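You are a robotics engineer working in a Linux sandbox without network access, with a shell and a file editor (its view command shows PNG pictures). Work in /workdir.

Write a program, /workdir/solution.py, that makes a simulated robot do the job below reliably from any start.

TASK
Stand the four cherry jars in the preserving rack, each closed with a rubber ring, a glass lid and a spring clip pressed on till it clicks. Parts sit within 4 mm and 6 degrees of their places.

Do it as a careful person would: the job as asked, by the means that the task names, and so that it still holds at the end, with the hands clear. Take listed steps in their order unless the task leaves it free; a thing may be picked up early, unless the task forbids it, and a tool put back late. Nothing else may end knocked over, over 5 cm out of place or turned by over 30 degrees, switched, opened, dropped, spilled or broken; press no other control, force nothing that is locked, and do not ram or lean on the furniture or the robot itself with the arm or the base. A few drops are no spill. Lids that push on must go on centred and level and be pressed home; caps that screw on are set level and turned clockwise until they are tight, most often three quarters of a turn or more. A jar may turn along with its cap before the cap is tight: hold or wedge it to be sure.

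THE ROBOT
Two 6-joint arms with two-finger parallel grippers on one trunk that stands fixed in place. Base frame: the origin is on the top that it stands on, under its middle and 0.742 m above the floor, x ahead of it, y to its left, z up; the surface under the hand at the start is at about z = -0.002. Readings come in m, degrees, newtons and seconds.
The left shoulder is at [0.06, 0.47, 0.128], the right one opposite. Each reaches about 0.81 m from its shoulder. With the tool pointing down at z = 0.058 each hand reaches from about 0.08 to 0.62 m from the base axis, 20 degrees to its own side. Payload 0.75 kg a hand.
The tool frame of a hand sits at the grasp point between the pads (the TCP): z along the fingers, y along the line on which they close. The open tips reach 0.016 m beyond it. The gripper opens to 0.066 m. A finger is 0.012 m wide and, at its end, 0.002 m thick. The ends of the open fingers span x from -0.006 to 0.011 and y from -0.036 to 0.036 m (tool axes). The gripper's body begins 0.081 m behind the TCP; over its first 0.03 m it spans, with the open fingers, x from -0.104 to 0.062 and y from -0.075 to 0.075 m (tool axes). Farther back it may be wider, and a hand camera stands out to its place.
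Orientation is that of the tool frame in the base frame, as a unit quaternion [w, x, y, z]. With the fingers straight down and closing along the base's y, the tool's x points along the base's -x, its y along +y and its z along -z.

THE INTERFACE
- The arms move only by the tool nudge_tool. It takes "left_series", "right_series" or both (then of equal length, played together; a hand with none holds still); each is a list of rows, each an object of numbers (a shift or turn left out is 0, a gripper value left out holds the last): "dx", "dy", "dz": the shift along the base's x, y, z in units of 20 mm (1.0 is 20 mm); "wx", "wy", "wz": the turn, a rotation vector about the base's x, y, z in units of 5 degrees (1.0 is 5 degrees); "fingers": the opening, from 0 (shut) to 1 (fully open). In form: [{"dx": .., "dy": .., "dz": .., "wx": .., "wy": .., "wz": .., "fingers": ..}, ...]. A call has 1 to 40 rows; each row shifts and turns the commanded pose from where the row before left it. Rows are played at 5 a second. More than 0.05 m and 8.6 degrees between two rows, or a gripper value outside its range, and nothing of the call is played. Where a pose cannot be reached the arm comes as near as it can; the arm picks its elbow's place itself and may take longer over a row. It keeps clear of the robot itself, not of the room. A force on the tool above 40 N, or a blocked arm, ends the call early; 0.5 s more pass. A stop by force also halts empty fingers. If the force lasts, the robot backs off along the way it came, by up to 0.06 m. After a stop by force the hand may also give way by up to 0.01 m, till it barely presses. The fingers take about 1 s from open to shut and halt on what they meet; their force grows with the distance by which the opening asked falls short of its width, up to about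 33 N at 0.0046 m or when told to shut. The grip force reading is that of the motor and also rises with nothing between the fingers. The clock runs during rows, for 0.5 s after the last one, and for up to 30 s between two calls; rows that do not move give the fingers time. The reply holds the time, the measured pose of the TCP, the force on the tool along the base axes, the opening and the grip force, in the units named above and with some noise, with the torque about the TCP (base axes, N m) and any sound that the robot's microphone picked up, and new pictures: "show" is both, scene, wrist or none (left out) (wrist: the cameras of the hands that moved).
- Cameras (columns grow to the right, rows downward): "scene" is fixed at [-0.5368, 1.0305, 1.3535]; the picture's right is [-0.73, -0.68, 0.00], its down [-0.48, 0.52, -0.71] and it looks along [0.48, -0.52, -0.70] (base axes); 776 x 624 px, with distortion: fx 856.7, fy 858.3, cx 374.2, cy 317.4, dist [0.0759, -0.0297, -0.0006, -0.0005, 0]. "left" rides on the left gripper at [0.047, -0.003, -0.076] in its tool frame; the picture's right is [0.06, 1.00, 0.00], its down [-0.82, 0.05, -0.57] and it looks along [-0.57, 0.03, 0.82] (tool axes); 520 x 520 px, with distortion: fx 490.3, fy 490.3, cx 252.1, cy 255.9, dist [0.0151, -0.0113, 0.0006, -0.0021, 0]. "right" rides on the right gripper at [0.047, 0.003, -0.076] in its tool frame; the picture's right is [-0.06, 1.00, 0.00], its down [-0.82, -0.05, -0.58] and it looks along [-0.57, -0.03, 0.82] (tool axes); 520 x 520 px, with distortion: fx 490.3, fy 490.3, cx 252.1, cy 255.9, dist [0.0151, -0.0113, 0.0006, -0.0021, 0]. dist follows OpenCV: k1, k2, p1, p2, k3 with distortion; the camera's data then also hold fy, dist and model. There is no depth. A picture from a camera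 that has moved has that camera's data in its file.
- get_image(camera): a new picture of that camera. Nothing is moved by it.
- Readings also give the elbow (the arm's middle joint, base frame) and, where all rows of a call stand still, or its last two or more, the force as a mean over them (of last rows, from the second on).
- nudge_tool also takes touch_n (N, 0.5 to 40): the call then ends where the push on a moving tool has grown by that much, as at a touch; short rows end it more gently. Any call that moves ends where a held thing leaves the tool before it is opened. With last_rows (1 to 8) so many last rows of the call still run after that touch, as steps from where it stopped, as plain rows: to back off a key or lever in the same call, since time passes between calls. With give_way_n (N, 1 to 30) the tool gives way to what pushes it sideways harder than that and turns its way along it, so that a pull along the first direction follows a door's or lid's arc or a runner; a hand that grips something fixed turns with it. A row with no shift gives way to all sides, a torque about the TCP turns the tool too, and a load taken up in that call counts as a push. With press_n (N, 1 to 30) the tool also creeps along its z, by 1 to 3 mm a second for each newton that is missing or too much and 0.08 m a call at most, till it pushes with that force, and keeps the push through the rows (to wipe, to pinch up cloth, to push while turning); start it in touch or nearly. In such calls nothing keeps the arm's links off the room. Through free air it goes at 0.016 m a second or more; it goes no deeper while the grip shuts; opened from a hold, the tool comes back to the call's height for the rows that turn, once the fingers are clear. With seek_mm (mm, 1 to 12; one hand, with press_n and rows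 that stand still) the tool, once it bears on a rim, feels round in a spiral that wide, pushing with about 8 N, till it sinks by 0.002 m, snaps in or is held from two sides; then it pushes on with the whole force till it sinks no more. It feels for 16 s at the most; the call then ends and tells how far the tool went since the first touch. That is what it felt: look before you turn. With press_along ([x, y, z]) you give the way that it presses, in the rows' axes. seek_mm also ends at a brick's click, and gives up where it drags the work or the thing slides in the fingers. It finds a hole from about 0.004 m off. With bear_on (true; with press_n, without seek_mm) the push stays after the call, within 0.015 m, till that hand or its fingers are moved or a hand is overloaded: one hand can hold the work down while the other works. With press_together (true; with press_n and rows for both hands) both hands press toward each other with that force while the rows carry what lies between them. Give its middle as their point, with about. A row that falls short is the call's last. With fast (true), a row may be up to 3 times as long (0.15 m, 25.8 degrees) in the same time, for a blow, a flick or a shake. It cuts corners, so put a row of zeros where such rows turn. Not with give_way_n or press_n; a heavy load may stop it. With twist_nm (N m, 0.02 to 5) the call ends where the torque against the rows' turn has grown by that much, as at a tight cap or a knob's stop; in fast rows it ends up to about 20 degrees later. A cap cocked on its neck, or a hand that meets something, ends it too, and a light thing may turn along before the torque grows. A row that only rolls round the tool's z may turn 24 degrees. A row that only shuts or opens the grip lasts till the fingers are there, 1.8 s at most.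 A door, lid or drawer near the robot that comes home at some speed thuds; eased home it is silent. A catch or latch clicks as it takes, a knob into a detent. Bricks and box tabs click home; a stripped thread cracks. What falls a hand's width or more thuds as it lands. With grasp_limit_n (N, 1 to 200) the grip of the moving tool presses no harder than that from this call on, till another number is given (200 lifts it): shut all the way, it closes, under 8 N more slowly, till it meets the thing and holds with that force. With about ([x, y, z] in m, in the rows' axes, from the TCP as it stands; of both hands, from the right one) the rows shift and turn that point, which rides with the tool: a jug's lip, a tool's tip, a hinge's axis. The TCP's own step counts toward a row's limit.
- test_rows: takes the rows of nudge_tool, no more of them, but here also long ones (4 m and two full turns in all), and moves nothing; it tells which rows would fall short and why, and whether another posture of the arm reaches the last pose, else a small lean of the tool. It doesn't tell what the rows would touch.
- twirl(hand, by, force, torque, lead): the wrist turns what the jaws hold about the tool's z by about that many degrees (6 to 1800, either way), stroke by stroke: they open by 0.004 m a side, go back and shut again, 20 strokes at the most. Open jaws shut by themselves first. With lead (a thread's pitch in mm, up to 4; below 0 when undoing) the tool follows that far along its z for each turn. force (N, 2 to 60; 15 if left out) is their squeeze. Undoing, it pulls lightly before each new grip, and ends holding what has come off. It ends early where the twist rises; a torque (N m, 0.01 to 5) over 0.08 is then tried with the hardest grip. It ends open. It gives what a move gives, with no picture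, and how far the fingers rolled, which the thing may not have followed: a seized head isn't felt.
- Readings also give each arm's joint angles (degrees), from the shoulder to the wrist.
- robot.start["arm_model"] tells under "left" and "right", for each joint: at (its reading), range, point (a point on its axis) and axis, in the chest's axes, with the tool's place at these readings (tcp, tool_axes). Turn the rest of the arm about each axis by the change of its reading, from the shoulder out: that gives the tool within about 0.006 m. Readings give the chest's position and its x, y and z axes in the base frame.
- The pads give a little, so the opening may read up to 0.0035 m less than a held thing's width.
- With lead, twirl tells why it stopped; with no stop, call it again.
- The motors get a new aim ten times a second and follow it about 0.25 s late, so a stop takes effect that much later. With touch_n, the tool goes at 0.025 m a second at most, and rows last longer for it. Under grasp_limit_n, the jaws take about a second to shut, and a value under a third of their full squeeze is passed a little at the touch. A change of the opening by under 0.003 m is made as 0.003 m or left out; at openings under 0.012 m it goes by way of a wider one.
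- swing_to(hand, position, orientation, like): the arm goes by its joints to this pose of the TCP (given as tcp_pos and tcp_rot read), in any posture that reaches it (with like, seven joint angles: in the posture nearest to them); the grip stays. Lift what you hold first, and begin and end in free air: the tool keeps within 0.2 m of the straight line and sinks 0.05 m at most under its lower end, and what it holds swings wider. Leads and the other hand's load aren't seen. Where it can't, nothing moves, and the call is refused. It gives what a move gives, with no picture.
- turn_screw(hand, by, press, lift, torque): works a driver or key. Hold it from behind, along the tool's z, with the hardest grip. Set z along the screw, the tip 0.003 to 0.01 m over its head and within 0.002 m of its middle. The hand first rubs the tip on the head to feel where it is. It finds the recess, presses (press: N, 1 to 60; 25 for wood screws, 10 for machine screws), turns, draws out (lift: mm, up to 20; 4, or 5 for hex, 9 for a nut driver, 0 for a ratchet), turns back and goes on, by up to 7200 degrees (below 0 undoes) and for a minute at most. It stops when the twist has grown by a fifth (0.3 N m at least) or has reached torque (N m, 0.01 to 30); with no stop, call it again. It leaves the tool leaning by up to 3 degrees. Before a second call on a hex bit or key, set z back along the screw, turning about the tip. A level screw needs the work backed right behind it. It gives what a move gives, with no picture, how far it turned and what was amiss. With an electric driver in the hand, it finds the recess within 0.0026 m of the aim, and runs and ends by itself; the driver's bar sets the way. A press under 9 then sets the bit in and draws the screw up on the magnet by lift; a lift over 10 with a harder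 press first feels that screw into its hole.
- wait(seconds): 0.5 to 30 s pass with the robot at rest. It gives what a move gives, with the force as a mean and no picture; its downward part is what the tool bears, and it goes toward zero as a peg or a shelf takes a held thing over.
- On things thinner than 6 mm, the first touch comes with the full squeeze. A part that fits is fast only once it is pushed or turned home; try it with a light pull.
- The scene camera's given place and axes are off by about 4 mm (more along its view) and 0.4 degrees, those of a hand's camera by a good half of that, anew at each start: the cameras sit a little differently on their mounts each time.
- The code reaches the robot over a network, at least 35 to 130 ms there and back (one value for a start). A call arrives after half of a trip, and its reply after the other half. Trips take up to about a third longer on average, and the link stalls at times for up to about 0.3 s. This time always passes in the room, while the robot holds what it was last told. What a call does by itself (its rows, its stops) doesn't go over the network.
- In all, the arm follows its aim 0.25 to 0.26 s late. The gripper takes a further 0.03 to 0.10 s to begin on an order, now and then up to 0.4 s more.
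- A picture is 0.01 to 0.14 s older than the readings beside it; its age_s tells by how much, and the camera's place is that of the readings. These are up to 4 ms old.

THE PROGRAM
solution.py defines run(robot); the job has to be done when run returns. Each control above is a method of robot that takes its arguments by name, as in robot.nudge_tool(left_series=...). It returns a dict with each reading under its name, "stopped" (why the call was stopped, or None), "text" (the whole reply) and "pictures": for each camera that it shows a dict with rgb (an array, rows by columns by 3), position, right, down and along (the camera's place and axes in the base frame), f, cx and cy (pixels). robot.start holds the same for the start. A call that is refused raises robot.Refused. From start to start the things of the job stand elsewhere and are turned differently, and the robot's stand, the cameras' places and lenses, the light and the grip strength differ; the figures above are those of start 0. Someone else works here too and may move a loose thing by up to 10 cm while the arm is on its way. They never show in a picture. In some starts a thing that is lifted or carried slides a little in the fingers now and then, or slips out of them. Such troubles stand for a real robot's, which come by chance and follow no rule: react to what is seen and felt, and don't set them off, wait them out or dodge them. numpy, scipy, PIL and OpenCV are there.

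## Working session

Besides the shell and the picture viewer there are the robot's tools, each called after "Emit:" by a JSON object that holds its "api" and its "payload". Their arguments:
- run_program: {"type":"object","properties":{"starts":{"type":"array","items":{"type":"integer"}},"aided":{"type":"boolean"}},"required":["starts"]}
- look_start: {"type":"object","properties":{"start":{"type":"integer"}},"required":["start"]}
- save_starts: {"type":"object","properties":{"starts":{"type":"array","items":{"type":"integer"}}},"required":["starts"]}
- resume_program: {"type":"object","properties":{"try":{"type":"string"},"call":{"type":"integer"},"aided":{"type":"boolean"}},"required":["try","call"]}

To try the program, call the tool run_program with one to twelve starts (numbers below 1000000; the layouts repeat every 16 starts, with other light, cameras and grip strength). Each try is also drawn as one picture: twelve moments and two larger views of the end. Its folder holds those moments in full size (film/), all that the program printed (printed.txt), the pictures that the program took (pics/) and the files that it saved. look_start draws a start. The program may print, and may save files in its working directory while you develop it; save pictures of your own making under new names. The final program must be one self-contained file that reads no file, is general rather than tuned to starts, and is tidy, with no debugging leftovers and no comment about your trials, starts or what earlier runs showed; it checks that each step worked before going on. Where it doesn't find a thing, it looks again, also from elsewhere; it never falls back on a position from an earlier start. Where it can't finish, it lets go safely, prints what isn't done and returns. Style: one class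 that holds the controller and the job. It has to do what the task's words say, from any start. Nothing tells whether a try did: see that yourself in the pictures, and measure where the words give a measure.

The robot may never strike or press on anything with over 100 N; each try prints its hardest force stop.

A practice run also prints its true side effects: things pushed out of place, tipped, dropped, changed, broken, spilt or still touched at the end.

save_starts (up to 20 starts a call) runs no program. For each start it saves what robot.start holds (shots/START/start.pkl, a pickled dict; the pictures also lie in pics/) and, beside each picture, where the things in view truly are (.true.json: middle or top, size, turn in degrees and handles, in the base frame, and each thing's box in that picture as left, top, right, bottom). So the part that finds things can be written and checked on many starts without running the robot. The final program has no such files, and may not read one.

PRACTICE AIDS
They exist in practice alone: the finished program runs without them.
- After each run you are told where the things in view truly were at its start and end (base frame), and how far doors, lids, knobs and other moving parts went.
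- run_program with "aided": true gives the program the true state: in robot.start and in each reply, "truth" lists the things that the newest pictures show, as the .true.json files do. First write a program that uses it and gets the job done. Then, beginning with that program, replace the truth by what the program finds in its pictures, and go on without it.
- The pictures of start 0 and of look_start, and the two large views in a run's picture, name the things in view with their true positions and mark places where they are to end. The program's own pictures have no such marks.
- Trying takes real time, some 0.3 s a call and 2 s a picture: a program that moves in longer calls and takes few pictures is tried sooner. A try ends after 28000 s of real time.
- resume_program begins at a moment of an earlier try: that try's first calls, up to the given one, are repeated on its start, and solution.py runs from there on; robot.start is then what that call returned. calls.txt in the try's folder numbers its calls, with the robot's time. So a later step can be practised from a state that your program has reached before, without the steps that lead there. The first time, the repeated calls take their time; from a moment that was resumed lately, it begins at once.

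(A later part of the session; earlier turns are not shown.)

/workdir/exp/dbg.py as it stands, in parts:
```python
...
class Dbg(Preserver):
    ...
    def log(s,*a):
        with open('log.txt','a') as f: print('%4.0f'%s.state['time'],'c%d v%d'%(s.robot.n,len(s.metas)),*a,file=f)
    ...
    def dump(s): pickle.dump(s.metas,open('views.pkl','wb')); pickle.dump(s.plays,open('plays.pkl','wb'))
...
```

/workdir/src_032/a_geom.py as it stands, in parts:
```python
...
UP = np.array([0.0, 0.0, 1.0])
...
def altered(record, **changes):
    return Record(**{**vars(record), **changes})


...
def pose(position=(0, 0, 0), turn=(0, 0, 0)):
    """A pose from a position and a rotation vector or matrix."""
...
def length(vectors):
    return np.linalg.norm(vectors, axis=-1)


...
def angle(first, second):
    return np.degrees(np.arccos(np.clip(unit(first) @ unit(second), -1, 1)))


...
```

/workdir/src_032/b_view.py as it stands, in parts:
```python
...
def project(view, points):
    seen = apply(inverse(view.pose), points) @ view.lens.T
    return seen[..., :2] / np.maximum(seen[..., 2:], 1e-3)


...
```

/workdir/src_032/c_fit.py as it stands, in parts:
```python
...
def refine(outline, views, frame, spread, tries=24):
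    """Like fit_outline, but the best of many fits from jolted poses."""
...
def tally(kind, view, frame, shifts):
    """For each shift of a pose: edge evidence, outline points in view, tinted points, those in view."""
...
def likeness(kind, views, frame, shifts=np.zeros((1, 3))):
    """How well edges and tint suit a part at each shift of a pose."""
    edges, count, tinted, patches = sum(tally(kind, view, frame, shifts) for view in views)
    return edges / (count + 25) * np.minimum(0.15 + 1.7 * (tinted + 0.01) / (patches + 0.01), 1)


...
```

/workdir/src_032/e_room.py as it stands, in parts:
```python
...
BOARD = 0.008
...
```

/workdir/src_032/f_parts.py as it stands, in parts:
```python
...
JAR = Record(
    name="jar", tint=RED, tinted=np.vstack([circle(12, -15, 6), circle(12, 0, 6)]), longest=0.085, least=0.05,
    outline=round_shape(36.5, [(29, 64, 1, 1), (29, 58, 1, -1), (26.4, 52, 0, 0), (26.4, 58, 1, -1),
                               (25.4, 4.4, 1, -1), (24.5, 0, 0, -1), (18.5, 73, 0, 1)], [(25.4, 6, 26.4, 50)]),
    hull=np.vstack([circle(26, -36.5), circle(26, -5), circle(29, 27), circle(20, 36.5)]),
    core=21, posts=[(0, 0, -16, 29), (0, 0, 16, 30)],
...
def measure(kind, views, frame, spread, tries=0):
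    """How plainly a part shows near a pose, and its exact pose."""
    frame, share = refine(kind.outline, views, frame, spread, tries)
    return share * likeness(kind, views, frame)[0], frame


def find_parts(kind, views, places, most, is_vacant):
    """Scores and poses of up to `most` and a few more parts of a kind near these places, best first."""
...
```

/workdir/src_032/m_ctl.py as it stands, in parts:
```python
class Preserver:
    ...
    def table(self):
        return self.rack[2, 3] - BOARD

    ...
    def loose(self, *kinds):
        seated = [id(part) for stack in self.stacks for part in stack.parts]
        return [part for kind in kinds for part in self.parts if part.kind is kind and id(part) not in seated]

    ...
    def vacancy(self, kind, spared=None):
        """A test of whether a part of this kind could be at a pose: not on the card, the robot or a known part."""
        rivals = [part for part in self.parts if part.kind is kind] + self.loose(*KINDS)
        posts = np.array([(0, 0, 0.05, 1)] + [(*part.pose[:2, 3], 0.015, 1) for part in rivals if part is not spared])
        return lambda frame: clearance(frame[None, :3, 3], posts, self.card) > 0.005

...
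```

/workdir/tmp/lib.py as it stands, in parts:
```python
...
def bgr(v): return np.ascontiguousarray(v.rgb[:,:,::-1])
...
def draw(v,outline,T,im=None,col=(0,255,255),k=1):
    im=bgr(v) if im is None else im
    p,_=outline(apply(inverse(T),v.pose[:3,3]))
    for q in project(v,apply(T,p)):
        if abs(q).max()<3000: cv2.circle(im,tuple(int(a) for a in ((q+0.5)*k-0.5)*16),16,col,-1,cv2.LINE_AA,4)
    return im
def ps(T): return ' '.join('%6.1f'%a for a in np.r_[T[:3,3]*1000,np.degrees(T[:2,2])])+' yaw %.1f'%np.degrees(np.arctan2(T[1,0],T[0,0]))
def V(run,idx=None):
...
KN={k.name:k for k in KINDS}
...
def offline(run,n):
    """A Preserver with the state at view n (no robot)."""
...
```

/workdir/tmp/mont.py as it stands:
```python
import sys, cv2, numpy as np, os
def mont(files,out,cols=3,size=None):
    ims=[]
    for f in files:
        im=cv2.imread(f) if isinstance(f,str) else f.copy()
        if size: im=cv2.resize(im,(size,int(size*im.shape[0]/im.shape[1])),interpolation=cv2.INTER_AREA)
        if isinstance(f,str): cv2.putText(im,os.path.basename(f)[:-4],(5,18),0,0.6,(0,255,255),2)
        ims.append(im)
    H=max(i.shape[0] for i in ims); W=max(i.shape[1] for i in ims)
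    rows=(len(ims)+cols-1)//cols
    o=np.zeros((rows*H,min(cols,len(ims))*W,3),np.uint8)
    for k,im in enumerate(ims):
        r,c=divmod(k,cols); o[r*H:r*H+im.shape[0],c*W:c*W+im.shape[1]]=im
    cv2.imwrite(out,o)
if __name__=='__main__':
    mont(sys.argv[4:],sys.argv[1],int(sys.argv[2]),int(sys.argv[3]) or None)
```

```bash
cd /workdir && cat tmp/lib.py && grep -h "locate jar" runs/03[12]_*/log.txt | awk '{print $6,$10,$(NF-1)}' | sed 's/score=//' | sort | awk '{printf "%s/%s/%s  ",$1,$2,$3}' ; echo; cat src/c_fit.py
```

```text
import glob,pickle,sys,os,json,time
exec(''.join(open(f).read() for f in sorted(glob.glob('/workdir/src/[a-y]_*.py'))))
sys.path.insert(0,'/workdir/tmp')
from mont import mont
np.set_printoptions(precision=4, suppress=True, linewidth=170)
def views(run): return [pickle.load(open(f,'rb')) for f in sorted(glob.glob(f'/workdir/runs/{run}/views/*.pkl'))]
def view(run,n): return pickle.load(open(f'/workdir/runs/{run}/views/{n:03d}.pkl','rb'))
def start(s): return pickle.load(open(f'/workdir/shots/{s}/start.pkl','rb'))
def bgr(v): return np.ascontiguousarray(v.rgb[:,:,::-1])
def prep(v):
    if not hasattr(v,'tree'): find_edges(v)
    return v
def draw(v,outline,T,im=None,col=(0,255,255),k=1):
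    im=bgr(v) if im is None else im
    p,_=outline(apply(inverse(T),v.pose[:3,3]))
    for q in project(v,apply(T,p)):
        if abs(q).max()<3000: cv2.circle(im,tuple(int(a) for a in ((q+0.5)*k-0.5)*16),16,col,-1,cv2.LINE_AA,4)
    return im
def ps(T): return ' '.join('%6.1f'%a for a in np.r_[T[:3,3]*1000,np.degrees(T[:2,2])])+' yaw %.1f'%np.degrees(np.arctan2(T[1,0],T[0,0]))
def V(run,idx=None):
    d=f'/workdir/runs/{run}'; P=[f for f in glob.glob(d+'/pics/*.png') if 'scene' not in f and int(os.path.basename(f).split('_')[0])>0]
    P.sort(key=lambda f:int(os.path.basename(f).split('_')[0])); M=sorted(glob.glob(d+'/views/*.pkl')); out=[]
    M=[pickle.load(open(m,'rb')) for m in M] if M else pickle.load(open(d+'/views.pkl','rb'))
    if len(P)==len(M)+1: P=P[1:]
    if len(P)!=len(M): print('count mismatch',len(P),len(M))
    arms,rack=pickle.load(open(d+'/cal.pkl','rb')) if os.path.exists(d+'/cal.pkl') else (None,None)
    for i in (range(len(M)) if idx is None else idx):
        v=M[i]; j=json.load(open(P[i][:-3]+'json')); j['rgb']=cv2.imread(P[i])[:,:,::-1]; v.rgb=make_view(j).rgb; v.n=i
        if arms: v.pose=true_camera(arms[v.hand],v.joints,v.reported); v.tool=true_tool(arms[v.hand],v.joints); v.rack0=rack
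        find_edges(v); out.append(v)
    return out
def truths(s):
    T={}
    for f in glob.glob(f'/workdir/shots/{s%16}/pics/*.true.json'):
        for t in json.load(open(f))['things']: T[(t['name'],tuple(t['centre']))]=t
    return list(T.values())
KN={k.name:k for k in KINDS}
def show(items,cols=4,size=450,overlay=True,out='m.png'):
    ims=[]
    for run,idx in items:
        for x in V(run,idx):
            im=np.uint8(255*(bgr(x)/255.)**0.8)
            if overlay and x.held: draw(x,KN[x.held[0]].outline,x.tool@x.held[1],im)
            cv2.putText(im,'%s v%d %s'%(run[4:],x.n,x.tag),(5,510),0,0.6,(0,255,0),2); ims.append(im)
    mont(ims,out,cols,size)
def offline(run,n):
    """A Preserver with the state at view n (no robot)."""
    d=f'/workdir/runs/{run}'; m=pickle.load(open(d+'/views.pkl','rb'))[n]; arms,_=pickle.load(open(d+'/cal.pkl','rb'))
    s=Preserver(Record(start=start(int(run.split('start')[1])%16))); s.note=lambda *a,**k:print(*a,{n:np.round(v,2) if np.ndim(v)<2 else ps(v) for n,v in k.items()})
    s.rack,s.card=m.rack,m.card
    s.parts=[Record(kind=KN[n],pose=T,rank=apart(T,s.rack),hemmed=False) for n,T in m.parts]
    for k,ps_ in zip(s.stacks,m.stacks): k.parts=[p for T in ps_ for p in s.parts if np.array_equal(p.pose,T)]
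    for h,a in s.arms.items(): a.__dict__.update(arms[h].__dict__)
    return s,m
def misplacement(kind, frame, seat):
    turn = min(length(turn_between(seat @ way, frame)) for way in kind.turns) if kind is CLIP else 0
    return apart(frame, seat) * 1000, (frame - seat)[2, 3] * 1000, max(turn, angle(frame[:3, 2], UP))
0.03/t0.6/t0  0.09/t17.5/t0  0.11/t28.0/t0  0.12/t0.3/t0  0.12/t85.4/t86  0.12/t85.6/t86  0.12/t85.7/t86  0.13/t0.3/t0  0.13/t0.5/t0  0.13/t0.9/t0  0.13/t12.8/t13  0.14/t0.1/t0  0.14/t0.3/t0  0.14/t0.4/t0  0.14/t0.6/t0  0.14/t86.3/t86  0.15/t0.3/t0  0.15/t0.3/t0  0.15/t0.3/t0  0.15/t0.4/t0  0.15/t0.4/t0  0.15/t0.5/t0  0.15/t0.6/t0  0.15/t85.8/t86  0.16/t0.2/t0  0.16/t0.3/t0  0.16/t0.3/t0  0.16/t0.3/t0  0.16/t0.3/t0  0.16/t0.3/t0  0.16/t0.4/t0  0.16/t0.4/t0  0.16/t0.8/t0  0.17/t0.1/t0  0.17/t0.5/t0  0.17/t0.5/t0  0.17/t0.5/t0  0.17/t11.5/t11  0.18/t0.4/t0  0.18/t0.4/t0  0.18/t0.4/t0  0.18/t0.5/t0  0.18/t0.5/t0  0.18/t0.6/t0  0.18/t0.7/t0  0.19/t0.4/t0  0.19/t0.5/t0  0.19/t0.6/t0  0.20/t0.3/t0  0.20/t0.6/t0  0.21/t0.4/t0  0.21/t0.5/t0  0.21/t0.5/t0  0.21/t13.2/t14  0.21/t85.6/t86  0.22/t0.4/t0  0.22/t0.5/t0  0.23/t0.3/t0  0.23/t0.3/t0  0.23/t0.3/t0  0.23/t0.4/t0  0.24/t0.7/t0  0.26/t0.3/t0  0.28/t0.4/t0  
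# ---------------------------------------------------------------- outlines fitted to pictures

FINGER = np.array([(-1, 0, 16), (9, 0, 16), (-1, 3, 16), (9, 3, 16), (-22, 0, -50), (23, 0, -50),
                   (23, 32, -50), (-30, 0, -80), (20, 0, -70), (20, 80, -60), (-40, 80, -80)]) / 1000


def edge_keys(pixels, normals):
    """Places and directions of edges as points whose distance counts both."""
    x, y = normals.T
    return np.column_stack([pixels, 5 * (x * x - y * y), 10 * x * y])


def find_edges(view):
    """Adds the picture's sharp edges, and where it is not hidden by the fingers."""
    free = np.zeros(view.rgb.shape[:2], np.uint8)
    free[1:-1, 1:-1] = 1
    for side in (1, -1):
        corners = project(view, apply(view.tool, (FINGER + (0, view.gap / 2, 0)) * (1, side, 1)))
        cv2.fillConvexPoly(free, cv2.convexHull(corners.astype(np.int32)), 0)
    view.free = cv2.erode(free, np.ones((9, 9), np.uint8))
    channels = np.sqrt(view.rgb + np.float32(10)) @ np.float32([[1, 1.5, 0.8], [1, -1.5, 0.8], [1, 0, -1.6]])
    smooth = cv2.GaussianBlur(channels, (0, 0), 1.0)
    dx, dy = cv2.Scharr(smooth, -1, 1, 0), cv2.Scharr(smooth, -1, 0, 1)
    doubled = np.dstack([(dx * dx - dy * dy).sum(2), 2 * (dx * dy).sum(2)])
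    strength = np.sqrt(length(doubled))
    doubled = cv2.GaussianBlur(doubled, (0, 0), 1.2)
    turn = np.arctan2(doubled[..., 1], doubled[..., 0]) / 2
    normals = np.dstack([np.cos(turn), np.sin(turn)])
    pixels = np.indices(turn.shape)[::-1].transpose(1, 2, 0)
    after, before, beyond, short = (sample(strength, pixels + k * normals) for k in (1, -1, 3.5, -3.5))
    sharp = strength - 1.3 * np.minimum(beyond, short) > 1.5 * np.percentile(strength, 35)
    keep = (strength > after) & (strength >= before) & sharp & (view.free > 0)
    _, labels, stats, _ = cv2.connectedComponentsWithStats(keep.astype(np.uint8))
    keep &= stats[labels, cv2.CC_STAT_AREA] >= 7
    shift = (after - before) / (2 * np.maximum(2 * strength - after - before, 1e-6))
    view.edges, view.normals = (pixels + normals * shift[..., None])[keep], normals[keep]
    view.tree, view.maps = cKDTree(edge_keys(view.edges, view.normals)), {}


def round_shape(middle, rims, walls=()):
    """The outline of a round part as a function of the eye's place, from measures in mm.

    A rim is (radius, height, side, face): it shows where the wall on that side of it, or the
    face that looks that way, is turned to the eye. A wall is (radius, height) of both its ends.
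    The part's origin lies at the height `middle`.
    """
    turns = np.linspace(0, 2 * np.pi, 48, endpoint=False)
    out = np.tile(np.column_stack([np.cos(turns), np.sin(turns), 0 * turns]), (len(rims), 1))
    radius, height, side, face = np.repeat(rims, len(turns), axis=0).T
    points, tangents = (radius[:, None] * out + (height[:, None] - middle) * UP) / 1000, np.cross(UP, out)
    levels = [np.linspace(wall[:2], wall[2:], int((wall[3] - wall[1]) / 3) + 1) for wall in walls]
    radii, heights = (np.vstack(levels + [np.zeros((0, 2))]) - (0, middle)).T / 1000

    def outline(eye):
        shows = (side * ((eye - points) * out).sum(1) > 0) | (face * (eye[2] - points[:, 2]) >= 0)
        aside = np.arccos(np.minimum(radii / (length(eye[:2]) + 1e-9), 1))
        spots = np.r_[radii * np.exp(1j * aside), radii * np.exp(-1j * aside)] * np.exp(
            1j * np.arctan2(eye[1], eye[0]))
        flanks = np.column_stack([spots.real, spots.imag, np.tile(heights, 2)])[np.tile(aside, 2) > 0.9]
        return np.vstack([points[shows], flanks]), np.vstack([tangents[shows], 0 * flanks + UP])

    return outline


def strip_shape(half_profile, width, thickness):
    """The outline of a bent strip; its middle line lies in x and z, mirrored about x = 0 (mm)."""
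    line = np.vstack([np.array(half_profile)[::-1] * (-1, 1), half_profile]) / 1000
    line = np.insert(line, 1, 0, axis=1)
    runs, across = np.diff(line, axis=0), np.array([0, width / 2000, 0])
    faces = unit(np.cross(runs, across))
    points, tangents, skins, rims = [], [], [], []
    for start, run, face in zip(line, runs, faces):
        count = int(round(length(run) / 0.003))
        for step, side, skin in product(range(count), (1, -1), (1, -1)):
            points.append(start + run * (step + 0.5) / count + side * across + skin * face * thickness / 2000)
            tangents.append(unit(run))
            skins.append(skin * face)
            rims.append(side * across)
    for corner, share in product((0, 1, 2, 3, -4, -3, -2, -1), np.linspace(-0.7, 0.7, 4)):
        face = faces[corner] * np.sign(faces[corner] @ line[corner])
        points.append(line[corner] + share * across + face * thickness / 2000)
        tangents.append(unit(across))
        skins.append(face)
        rims.append(-face if corner in (0, -1) else UP)
    points, tangents, skins, rims = map(np.array, (points, tangents, skins, rims))

    def outline(eye):
        sight = eye - points
        share = ((line[:-1] * faces).sum(1) - points @ faces.T) / (sight @ faces.T + 1e-12)
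        hits = points[:, None] + share[..., None] * sight[:, None] - line[:-1]
        along = (hits * runs).sum(2) / (runs ** 2).sum(1)
        hidden = ((share > 0) & (abs(along - 0.5) < 0.5) & (abs(hits[..., 1]) < across[1])).any(1)
        shows = ~hidden & (((sight * skins).sum(1) > 0) | ((sight * rims).sum(1) > 0))
        return points[shows], tangents[shows]

    return outline


def match_outline(outline, view, frame):
    """For the outline's points in view: pixels off the nearest edge, across it and in all, and
    how the first changes as the part shifts (per mm) and turns (per degree) in the base axes."""
    points, tangents = outline(apply(inverse(frame), view.pose[:3, 3]))
    points, tangents = apply(frame, points), tangents @ frame[:3, :3].T
    pixels = project(view, points)
    shows = sample(view.free, pixels) > 0
    points, tangents, pixels = points[shows], tangents[shows], pixels[shows]
    sight = points - view.pose[:3, 3]
    planes = np.cross(sight, tangents)
    normals = planes @ view.pose[:3, :2]
    slopes = planes * (view.lens[0, 0] / (length(normals) * (sight @ view.pose[:3, 2]) + 1e-12))[:, None]
    normals = unit(normals)
    distances, nearest = view.tree.query(edge_keys(pixels, normals), distance_upper_bound=30)
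    offsets = ((np.vstack([view.edges, (0, 0)])[nearest] - pixels) * normals).sum(1)
    return offsets, distances, np.hstack([slopes / 1000, np.radians(np.cross(points - frame[:3, 3], slopes))])


def fit_outline(outline, views, frame, spread, start=None, reaches=(8, 6, 4, 3, 2, 2, 1.5, 1.5, 1, 1)):
    """The pose near `frame` at which the outline lies on edges, and the share of it that does.

    `spread` tells how far it may be from `frame`, in mm along and degrees about the base axes.
    The share is low where the edges met all run one way.
    """
    found, stiffness = frame if start is None else start, 10 / np.square(spread)
    for reach in reaches:
        offsets, distances, slopes = map(np.concatenate, zip(*(match_outline(outline, view, found)
                                                               for view in views)))
        pull = slopes.T / (1 + (distances / reach) ** 2) ** 2
        astray = difference(frame, found)
        step = np.linalg.solve(pull @ slopes + np.diag(stiffness * reach), pull @ offsets - stiffness * reach * astray)
        found = moved(found, step)
    facing = unit(slopes[:, :2])
    met, whole = (np.linalg.det(facing.T * weights @ facing) for weights in (np.exp(-(distances / 1.6) ** 2), 1))
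    return found, np.sqrt(abs(met) / max(whole, (15 * len(views)) ** 2))


def refine(outline, views, frame, spread, tries=24):
    """Like fit_outline, but the best of many fits from jolted poses."""
    best = fit_outline(outline, views, frame, spread)
    for jolt in CHANCE.normal(0, 0.5, (tries, 6)) * spread:
        start = moved(best[0], jolt)
        best = max(best, fit_outline(outline, views, frame, spread, start), key=itemgetter(1))
    return best


def joined_shape(pieces):
    """The outline of several shapes, each given with its pose in the whole."""
    def outline(eye):
        found = [(frame, *shape(apply(inverse(frame), eye))) for shape, frame in pieces]
        return (np.vstack([apply(frame, points) for frame, points, _ in found]),
                np.vstack([tangents @ frame[:3, :3].T for frame, _, tangents in found]))

    return outline


def card_outline(eye):
    """The foot and the sides of the leaning instruction card."""
    across, slope, share = np.array([0, 1, 0]), np.array([0.5, 0, 0.866]), np.linspace(0, 1, 30)[:, None]
    points = [(share - 0.5) * 0.42 * across] + [share * 0.16 * slope + side * across for side in (0.21, -0.21)]
    return np.vstack(points), np.repeat([across, slope, slope], len(share), axis=0)


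DIRECTIONS = 12
RED, ORANGE, GREEN, FREE = range(DIRECTIONS, DIRECTIONS + 4)


def direction(normals):
    return np.arctan2(normals[:, 1], normals[:, 0]) / np.pi * DIRECTIONS


def evidence(view, longest):
    """Half-size maps of how near an edge of each direction lies, of the tints and of the free part.

    Straight edges that would be over `longest` metres long on the table are left out.
    """
    if longest not in view.maps:
        free = view.free[::2, ::2]
        blank = np.ones((DIRECTIONS, *free.shape), np.uint8)
        column, row = (view.edges.T / 2 + 0.5).astype(int)
        for rounding in (np.floor, np.ceil):
            blank[rounding(direction(view.normals)).astype(int) % DIRECTIONS, row, column] = 0
        lines = cv2.HoughLinesP(1 - blank.min(0), 1, np.pi / 360, 30, maxLineGap=2,
                                minLineLength=longest * view.lens[0, 0] / view.pose[2, 3] / 2)
        for x0, y0, x1, y1 in [] if lines is None else lines[:, 0].tolist():
            for plane in direction(np.array([[y1 - y0, x0 - x1]])).round().astype(int) + (-1, 0, 1):
                cv2.line(blank[plane % DIRECTIONS], (x0, y0), (x1, y1), 1, 2)
        slack = np.clip(0.8 / view.pose[2, 3], 2.2, 5)
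        near = np.exp(-(np.array([cv2.distanceTransform(plane, cv2.DIST_L2, 3) for plane in blank]) / slack) ** 2)
        near -= 0.8 * cv2.blur(near.mean(0), (7, 7))
        red, green, blue = np.log(cv2.blur(view.rgb, (3, 3))[::2, ::2] + 6.0).transpose(2, 0, 1)
        tints = [(red - green > 0.6) & (green - blue < 0.3 * (red - green)),
                 (red - green > 0.38) & (green - blue > 0.15) & (red > 4.5),
                 (2 * green - red - blue > 0.1) & (red - blue < 0.32)]
        view.maps[longest] = np.float32([*near, *tints, free]) * free
    return view.maps[longest]


def tally(kind, view, frame, shifts):
    """For each shift of a pose: edge evidence, outline points in view, tinted points, those in view."""
    maps = evidence(view, kind.longest)
    points, tangents = kind.outline(apply(inverse(frame), view.pose[:3, 3]))
    points = apply(frame, np.vstack([points, kind.tinted])) - view.pose[:3, 3]
    count = len(tangents)
    normals = np.cross(points[:count], tangents @ frame[:3, :3].T) @ view.pose[:3, :2]
    planes = np.r_[direction(normals).round() % DIRECTIONS, [kind.tint] * len(kind.tinted)].astype(int)
    lens = view.lens @ view.pose[:3, :3].T
    seen = np.float32(lens @ points.T)[:, :, None] + np.float32(lens @ shifts.T)[:, None]
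    column, row = (seen[:2] / np.maximum(2 * seen[2], 1e-3) + 0.5).astype(np.int32)
    cells = row.clip(0, maps.shape[1] - 1) * maps.shape[2] + column.clip(0, maps.shape[2] - 1)
    found, free = maps.take(cells + planes[:, None] * maps[0].size), maps[FREE].take(cells)
    return np.array([found[:count].sum(0), free[:count].sum(0), found[count:].sum(0), free[count:].sum(0)])


def in_sight(views, frame, radius=0.02):
    """The views that show most of a place from near enough."""
    points = frame[:3, 3] + radius * np.vstack([np.eye(3), -np.eye(3)])
    return [view for view in views if length((view.pose - frame)[:3, 3]) < 0.56
            and sample(view.free, project(view, points)).sum() >= 4]


def likeness(kind, views, frame, shifts=np.zeros((1, 3))):
    """How well edges and tint suit a part at each shift of a pose."""
    edges, count, tinted, patches = sum(tally(kind, view, frame, shifts) for view in views)
    return edges / (count + 25) * np.minimum(0.15 + 1.7 * (tinted + 0.01) / (patches + 0.01), 1)


def candidates(kind, views, places):
    """Rough poses of a kind of part within 4 cm of places on the table, likeliest first."""
    shifts, found = level_grid((0, 0, 0), 0.04, 0.004).reshape(-1, 3) + (0.002, 0.002, 0), []
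    for place in places:
        seeing = in_sight(views, pose(place + 0.015 * UP))
        for stance in stances(kind.rests, kind.step) if seeing else ():
            scores = likeness(kind, seeing, pose(place) @ stance, shifts)
            for _ in range(2):
                best = scores.argmax()
                found.append((scores[best], pose(place + shifts[best]) @ stance))
                scores[length(shifts - shifts[best]) < 0.03] = 0
    return sorted(found, key=itemgetter(0), reverse=True)
```

```bash
cd /workdir && grep "locate jar" runs/03[12]_*/log.txt | grep "score=0.0\|t28" | cut -c1-170; cd tmp && cat > h1.py <<'E'
from lib import *
ims=[]
for run,n in [(a,int(b)) for a,b in (x.split(':') for x in sys.argv[1:])]:
    vs=V(run,[n-2,n-1]); s,m=offline(run,n-1)
    aim=vs[0].pose; 
    part=min([p for p in s.parts if p.kind is JAR],key=lambda p:sum(length(project(v,p.pose[None,:3,3])[0]-256) for v in vs))
    t=min([t for t in m.truth if t['name'].endswith('jar')],key=lambda t:length(part.pose[:3,3]-t['centre']))
    print(run,'prior',ps(part.pose),'true',t['centre'],t['tilt'])
    kind=JAR
    places = [np.r_[part.pose[:2, 3], s.table() + BOARD / 2], part.pose[:3, 3] - kind.rests[0][0] / 1000 * UP]
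    tumbled=altered(kind, rests=kind.rests + kind.tilts)
    st=[part.pose]+[f for _,f in find_parts(tumbled,vs,places,1,s.vacancy(kind,part))[:1]]+[f for _,f in find_parts(kind,vs,places,1,s.vacancy(kind,part))[:1]]+[pose(t['centre'])]
    R=[]
    for f in st:
        f0=f
        for _ in range(2): sc,f=measure(kind,vs,f,(6,6,6,14,14,14),30)
        print('  ',ps(f0),'->%.3f'%sc,ps(f)); R.append(f)
    for v in vs:
        im=np.uint8(255*(bgr(v)/255.)**0.7); draw(v,JAR.outline,R[1],im,(0,0,255)); draw(v,JAR.outline,R[3],im,(0,255,0)); ims.append(im)
mont(ims,'m.png',2,520)
E

```

```text
runs/032_start49/log.txt: 422 c184 v66 locate jar score=0.03 frame=(298.8 436.5 34.0 t0.6 y-0) TRUE d[12.8 70.5 -1.0] t0 y-12
runs/032_start53/log.txt: 307 c129 v52 locate jar score=0.11 frame=(446.0 161.0 39.5 t28.0 y-106) TRUE d[10.0 0 3.5] t0 y-127
runs/032_start53/log.txt: 509 c237 v79 locate jar score=0.09 frame=(436.3 165.8 41.5 t17.5 y-16) TRUE d[5.3 4.8 5.5] t0 y-126
```

```bash
cd /workdir/tmp && OMP_NUM_THREADS=1 python3 h1.py 032_start53:52 032_start53:79
```

```text
032_start53 prior  432.5  164.4   36.1    0.1   -0.4 yaw -0.0 true [0.436, 0.161, 0.036] 0
    432.5  164.4   36.1    0.1   -0.4 yaw -0.0 ->0.083  432.5  165.2   37.3   -0.0   -0.5 yaw -0.0
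    446.4  160.5   38.3  -26.7    6.8 yaw -106.1 ->0.104  447.0  161.1   37.9  -25.7    4.8 yaw -105.3
    432.6  165.1   37.3   -0.1   -0.5 yaw -0.0 ->0.083  432.5  165.2   37.3   -0.0   -0.5 yaw -0.0
    436.0  161.0   36.0    0.0    0.0 yaw 0.0 ->0.083  432.5  165.2   37.3   -0.0   -0.5 yaw 0.0
032_start53 prior  445.1  161.4   39.5  -26.0    6.8 yaw -16.6 true [0.431, 0.161, 0.036] 0
    445.1  161.4   39.5  -26.0    6.8 yaw -16.6 ->0.101  436.7  162.3   42.9  -21.3    5.3 yaw -16.6
    439.3  159.9   41.1  -26.6   12.9 yaw -117.8 ->0.106  438.7  164.6   41.0  -23.6    0.8 yaw -113.6
    427.8  165.1   37.5    0.2   -0.2 yaw -0.0 ->0.193  427.7  165.2   37.5    0.2   -0.5 yaw 0.0
    431.0  161.0   36.0    0.0    0.0 yaw 0.0 ->0.173  427.8  165.1   37.4    0.2   -0.2 yaw -0.0
```

View /workdir/tmp/m.png

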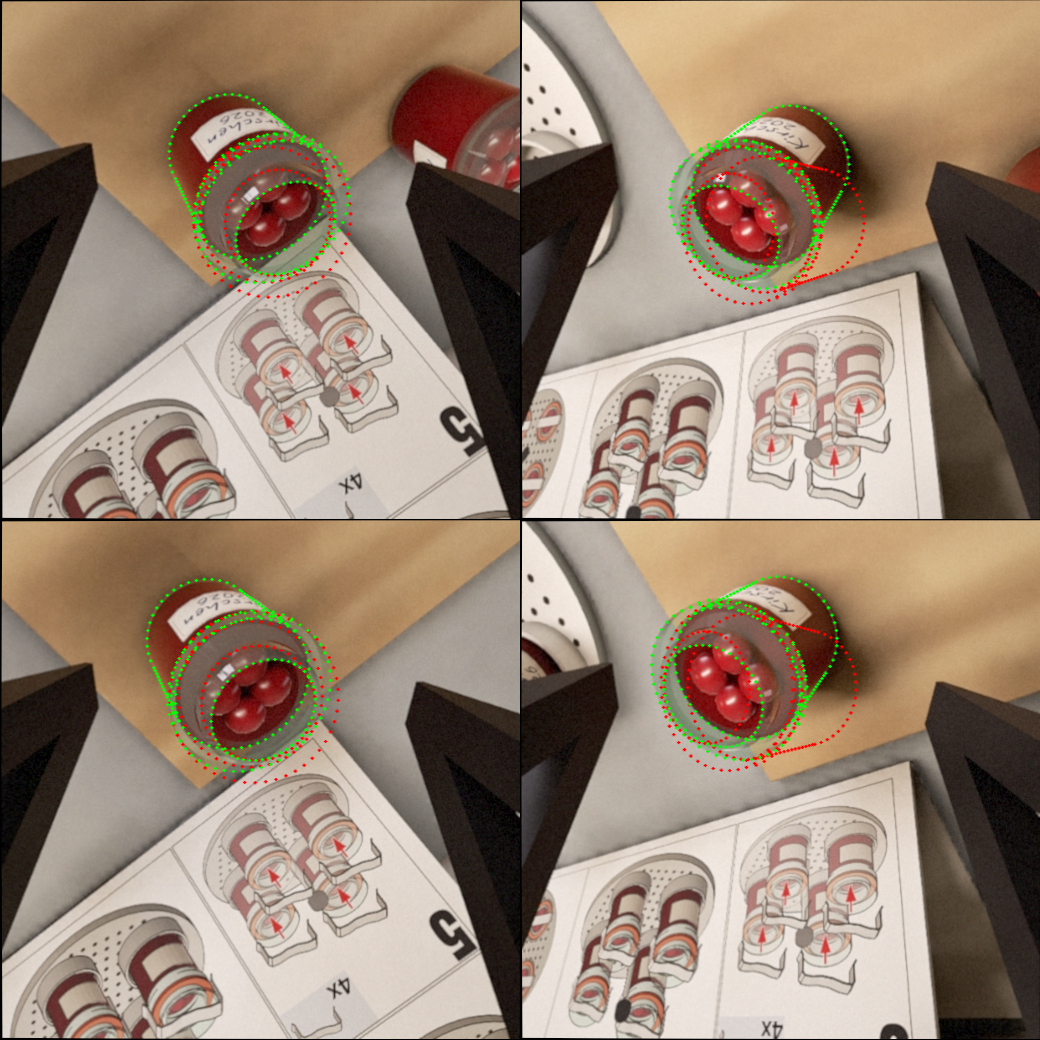

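```bash
cd /workdir/tmp && cat > h2.py <<'E'
from lib import *
import re
from multiprocessing import Pool
def cases(name,pat):
    out=[]
    for f in sorted(glob.glob(f'/workdir/runs/{pat}/log.txt')):
        for l in open(f):
            m=re.search(r' v(\d+) locate %s score=([\d.]+) frame=\(([-\d.]+) ([-\d.]+) ([-\d.]+)'%name,l)
            if m: out.append((f.split('/')[3],int(m[1]),float(m[2]),np.array([float(m[k]) for k in(3,4,5)])/1000))
    return out
def one(c):
    run,n,sc,p=c; kind=JAR
    try: vs=V(run,[n-2,n-1]); s,m=offline(run,n-1)
    except Exception as e: return None
    part=min(s.loose(kind),key=lambda q:length(q.pose[:3,3]-p))
    t=min([t for t in m.truth if t['name'].endswith('jar')],key=lambda t:length(p-t['centre']))
    places = [np.r_[part.pose[:2, 3], s.table() + BOARD / 2], part.pose[:3, 3] - kind.rests[0][0] / 1000 * UP]
    st=[part.pose]+[f for r in (kind.rests,kind.tilts) for _,f in find_parts(altered(kind,rests=r),vs,places,1,s.vacancy(kind,part))[:1]]
    R=[]
    for f in st:
        for _ in range(2): f,share=refine(kind.outline,vs,f,(6,6,6,14,14,14),30)
        e,cn,ti,pa=sum(tally(kind,v,f,np.zeros((1,3))) for v in vs)[:,0]
        R.append((share,e/(cn+25),ti/(pa+.01),angle(f[:3,2],UP)-t['tilt'],length(f[:3,3]-t['centre'])*1000))
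    return run,n,t['tilt'],np.array(R)
if __name__=='__main__':
    with Pool(2) as P: R=[r for r in P.map(one,cases('jar','03[12]_*')+cases('jar','027_*')) if r]
    pickle.dump(R,open('h2.pkl','wb'))
    for run,n,t,A in R:
        ok=(abs(A[:,3])<4)&(A[:,4]<9); sc=A[:,0]*A[:,1]*np.minimum(.15+1.7*A[:,2],1)
        if not ok.any(): print(run,n,t,'none',sc.round(2),A[:,0].round(2),A[:,4].round(0)); continue
        if (~ok).any() and (sc[~ok].max()>0.6*sc[ok].max() or A[~ok,0].max()>0.7*A[ok,0].max()): print(run,n,t,'good',A[ok][sc[ok].argmax()].round(2),'bad',A[~ok][sc[~ok].argmax()].round(2))
    print(len(R))
E
time OMP_NUM_THREADS=1 python3 h2.py
```

```text
031_start54 45 0 good [0.54 0.64 0.12 0.34 1.7 ] bad [ 0.23  0.46  0.46 25.98 15.45]
031_start63 45 0 good [0.52 0.61 0.17 0.43 0.83] bad [ 0.21  0.44  0.54 31.58 15.62]
031_start63 66 0 good [0.56 0.68 0.21 0.58 0.72] bad [ 0.25  0.48  0.5  25.77 12.03]
032_start49 52 0 good [0.49 0.6  0.17 0.46 5.61] bad [ 0.2   0.42  0.46 31.03 19.81]
032_start49 59 0 good [0.52 0.67 0.17 0.64 4.44] bad [ 0.2   0.49  0.5  26.91 16.13]
032_start49 66 0 none [0.03 0.03 0.03] [0.27 0.27 0.13] [72. 72. 79.]
032_start50 52 0 good [0.45 0.6  0.21 0.33 5.73] bad [ 0.21  0.43  0.58 22.85 17.51]
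032_start51 45 0 good [0.47 0.63 0.17 0.88 5.96] bad [ 0.22  0.47  0.46 22.09  8.22]
032_start51 52 0 good [0.52 0.67 0.21 0.41 4.22] bad [ 0.25  0.49  0.5  25.77  9.75]
032_start51 59 0 good [0.52 0.63 0.21 0.35 5.25] bad [ 0.24  0.47  0.46 24.93 13.39]
032_start52 45 0 good [0.53 0.65 0.17 0.31 4.27] bad [ 0.24  0.49  0.46 24.83  7.96]
032_start53 45 0 good [0.44 0.6  0.17 0.37 6.03] bad [ 0.22  0.47  0.46 25.68  7.76]
032_start53 52 0 good [0.46 0.62 0.08 0.49 5.65] bad [ 0.24  0.48  0.46 27.37 11.03]
032_start53 72 0 good [0.48 0.64 0.25 0.67 6.54] bad [ 0.24  0.5   0.5  24.35  6.71]
032_start53 79 0 good [0.45 0.6  0.33 0.47 5.49] bad [ 0.26  0.49  0.46 22.76  8.09]
032_start55 45 0 good [0.52 0.66 0.21 0.47 2.94] bad [ 0.22  0.49  0.54 29.26 11.97]
032_start56 52 0 good [0.48 0.61 0.21 0.38 0.62] bad [ 0.22  0.43  0.5  28.89 15.25]
032_start57 45 0 good [0.51 0.63 0.21 0.25 2.2 ] bad [ 0.22  0.47  0.46 23.47 10.69]
032_start58 45 0 good [0.52 0.62 0.21 0.32 2.31] bad [ 0.23  0.48  0.46 24.11  9.93]
032_start58 52 0 good [0.56 0.68 0.21 0.44 1.92] bad [ 0.23  0.51  0.54 27.49 12.1 ]
032_start60 45 0 good [0.47 0.62 0.21 0.46 3.67] bad [ 0.23  0.48  0.42 24.57 15.39]
032_start60 59 0 good [0.53 0.66 0.17 0.26 4.01] bad [ 0.25  0.51  0.37 24.27 14.59]
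032_start62 59 13 good [ 0.49  0.62  0.17 -0.19  5.52] bad [ 0.22  0.46  0.42 10.68 10.31]
027_start33 66 0 good [0.49 0.61 0.21 0.44 5.42] bad [ 0.21  0.44  0.5  25.51 17.25]
027_start33 80 0 good [0.54 0.67 0.17 0.54 5.5 ] bad [ 0.22  0.51  0.46 24.63 16.09]
027_start34 45 0 good [0.52 0.65 0.12 0.21 5.04] bad [ 0.21  0.48  0.46 31.45 19.66]
027_start34 52 0 good [0.49 0.61 0.17 0.36 5.85] bad [ 0.26  0.51  0.33  9.5  10.95]
027_start34 66 0 none [0.   0.01 0.02] [0.07 0.08 0.1 ] [56. 25. 22.]
027_start36 45 0 good [0.52 0.64 0.17 0.31 3.78] bad [ 0.22  0.48  0.5  30.85 12.17]
027_start36 52 0 good [0.52 0.63 0.17 0.32 4.02] bad [ 0.23  0.43  0.46 32.27 13.22]
027_start36 59 0 good [0.55 0.68 0.21 0.55 4.54] bad [ 0.24  0.49  0.58 25.59  8.43]
027_start37 52 0 good [0.5  0.63 0.12 0.26 5.22] bad [ 0.21  0.47  0.5  26.18  8.61]
027_start37 59 0 good [0.49 0.63 0.17 0.28 5.5 ] bad [ 0.2   0.45  0.54 32.27 12.2 ]
027_start38 45 0 good [0.48 0.61 0.12 0.3  1.72] bad [ 0.23  0.46  0.42 23.01 13.2 ]
027_start38 66 0 good [0.5  0.65 0.21 0.57 2.44] bad [ 0.22  0.48  0.46 29.12 15.2 ]
027_start39 45 0 good [0.53 0.68 0.17 0.49 2.72] bad [ 0.25  0.52  0.46 26.14 10.48]
027_start39 66 0 good [0.51 0.65 0.17 0.47 4.41] bad [ 0.22  0.48  0.46 29.24 10.13]
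027_start40 66 0 good [0.54 0.66 0.17 0.49 0.76] bad [ 0.23  0.47  0.46 25.38 12.25]
027_start41 45 0 good [0.44 0.62 0.17 0.25 2.52] bad [ 0.18  0.45  0.46 29.02 15.39]
027_start41 52 0 good [0.42 0.6  0.17 0.51 2.64] bad [ 0.17  0.41  0.5  31.17 14.85]
027_start42 45 0 good [0.49 0.61 0.12 0.59 2.86] bad [ 0.21  0.43  0.33 24.21 12.18]
027_start42 52 0 good [0.54 0.67 0.21 0.72 2.53] bad [ 0.24  0.5   0.46 25.4  13.27]
027_start44 45 0 good [0.48 0.62 0.12 0.46 3.57] bad [ 0.24  0.49  0.42 24.96 14.67]
027_start46 45 0 none [0.   0.01 0.09] [0.04 0.07 0.2 ] [48. 24.  7.]
027_start46 85 13 good [ 0.51  0.62  0.21 -0.3   5.71] bad [ 0.24  0.49  0.42 11.86  8.03]
027_start47 59 0 none [0.04 0.04 0.03] [0.29 0.29 0.13] [50. 50. 71.]
118
real	1m52.032s
user	3m37.705s
sys	0m1.440s
```

```bash
cd /workdir/tmp && cat > h3.py <<'E'
from lib import *
from h2 import cases
from multiprocessing import Pool
def one(c):
    name,(run,n,sc,p)=c; kind=KN[name]
    try: vs=V(run,[n-2,n-1]); s,m=offline(run,n-1)
    except Exception as e: return None
    part=min(s.loose(kind),key=lambda q:length(q.pose[:3,3]-p))
    t=min([t for t in m.truth if t['name'].endswith(name)] or [dict(centre=[9,9,9],tilt=0)],key=lambda t:length(p-t['centre']))
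    places = [np.r_[part.pose[:2, 3], s.table() + BOARD / 2], part.pose[:3, 3] - kind.rests[0][0] / 1000 * UP]
    st=[part.pose]+[f for r in (kind.rests,kind.tilts) for _,f in find_parts(altered(kind,rests=r),vs,places,1,s.vacancy(kind,part))[:1]]
    R=[]
    for f in st:
        for _ in range(2): f,share=refine(kind.outline,vs,f,(6,6,6,14,14,14),30)
        R.append((share,share*likeness(kind,vs,f)[0],angle(f[:3,2],UP)-t['tilt'],length(f[:3,3]-t['centre'])*1000,length(f[:3,3]-p)*1000))
    return name,run,n,sc,np.array(R)
if __name__=='__main__':
    R=pickle.load(open('h2.pkl','rb')); print('jar',np.sort([A[(abs(A[:,3])<4)&(A[:,4]<9),0].max(initial=0) for _,_,_,A in R])[:14].round(2))
    with Pool(2) as P: R=[r for r in P.map(one,[(k,c) for k in ('ring','lid','clip') for c in cases(k,'03[12]_*')]) if r]
    pickle.dump(R,open('h3.pkl','wb'))
    for k in ('ring','lid','clip'):
        print(k,np.sort([A[:,0].max() for n,_,_,sc,A in R if n==k and sc>KN[k].least])[:10].round(2))
    for name,run,n,sc,A in R:
        i=A[:,0].argmax()
        if A[i,4]>1.5: print(name,run,n,sc,A[i].round(2),A[A[:,1].argmax()].round(2))
E
time OMP_NUM_THREADS=1 python3 h3.py
```

```text
jar [0.   0.   0.   0.   0.29 0.29 0.31 0.31 0.32 0.33 0.34 0.35 0.35 0.36]
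ring [0.65 0.66 0.69 0.69 0.7  0.7  0.71 0.72 0.72 0.72]
lid [0.51 0.53 0.53 0.54 0.56 0.56 0.57 0.57 0.57 0.58]
clip [0.51 0.52 0.52 0.54 0.54 0.55 0.55 0.56 0.56 0.56]
real	3m42.423s
user	7m11.918s
sys	0m4.327s
```

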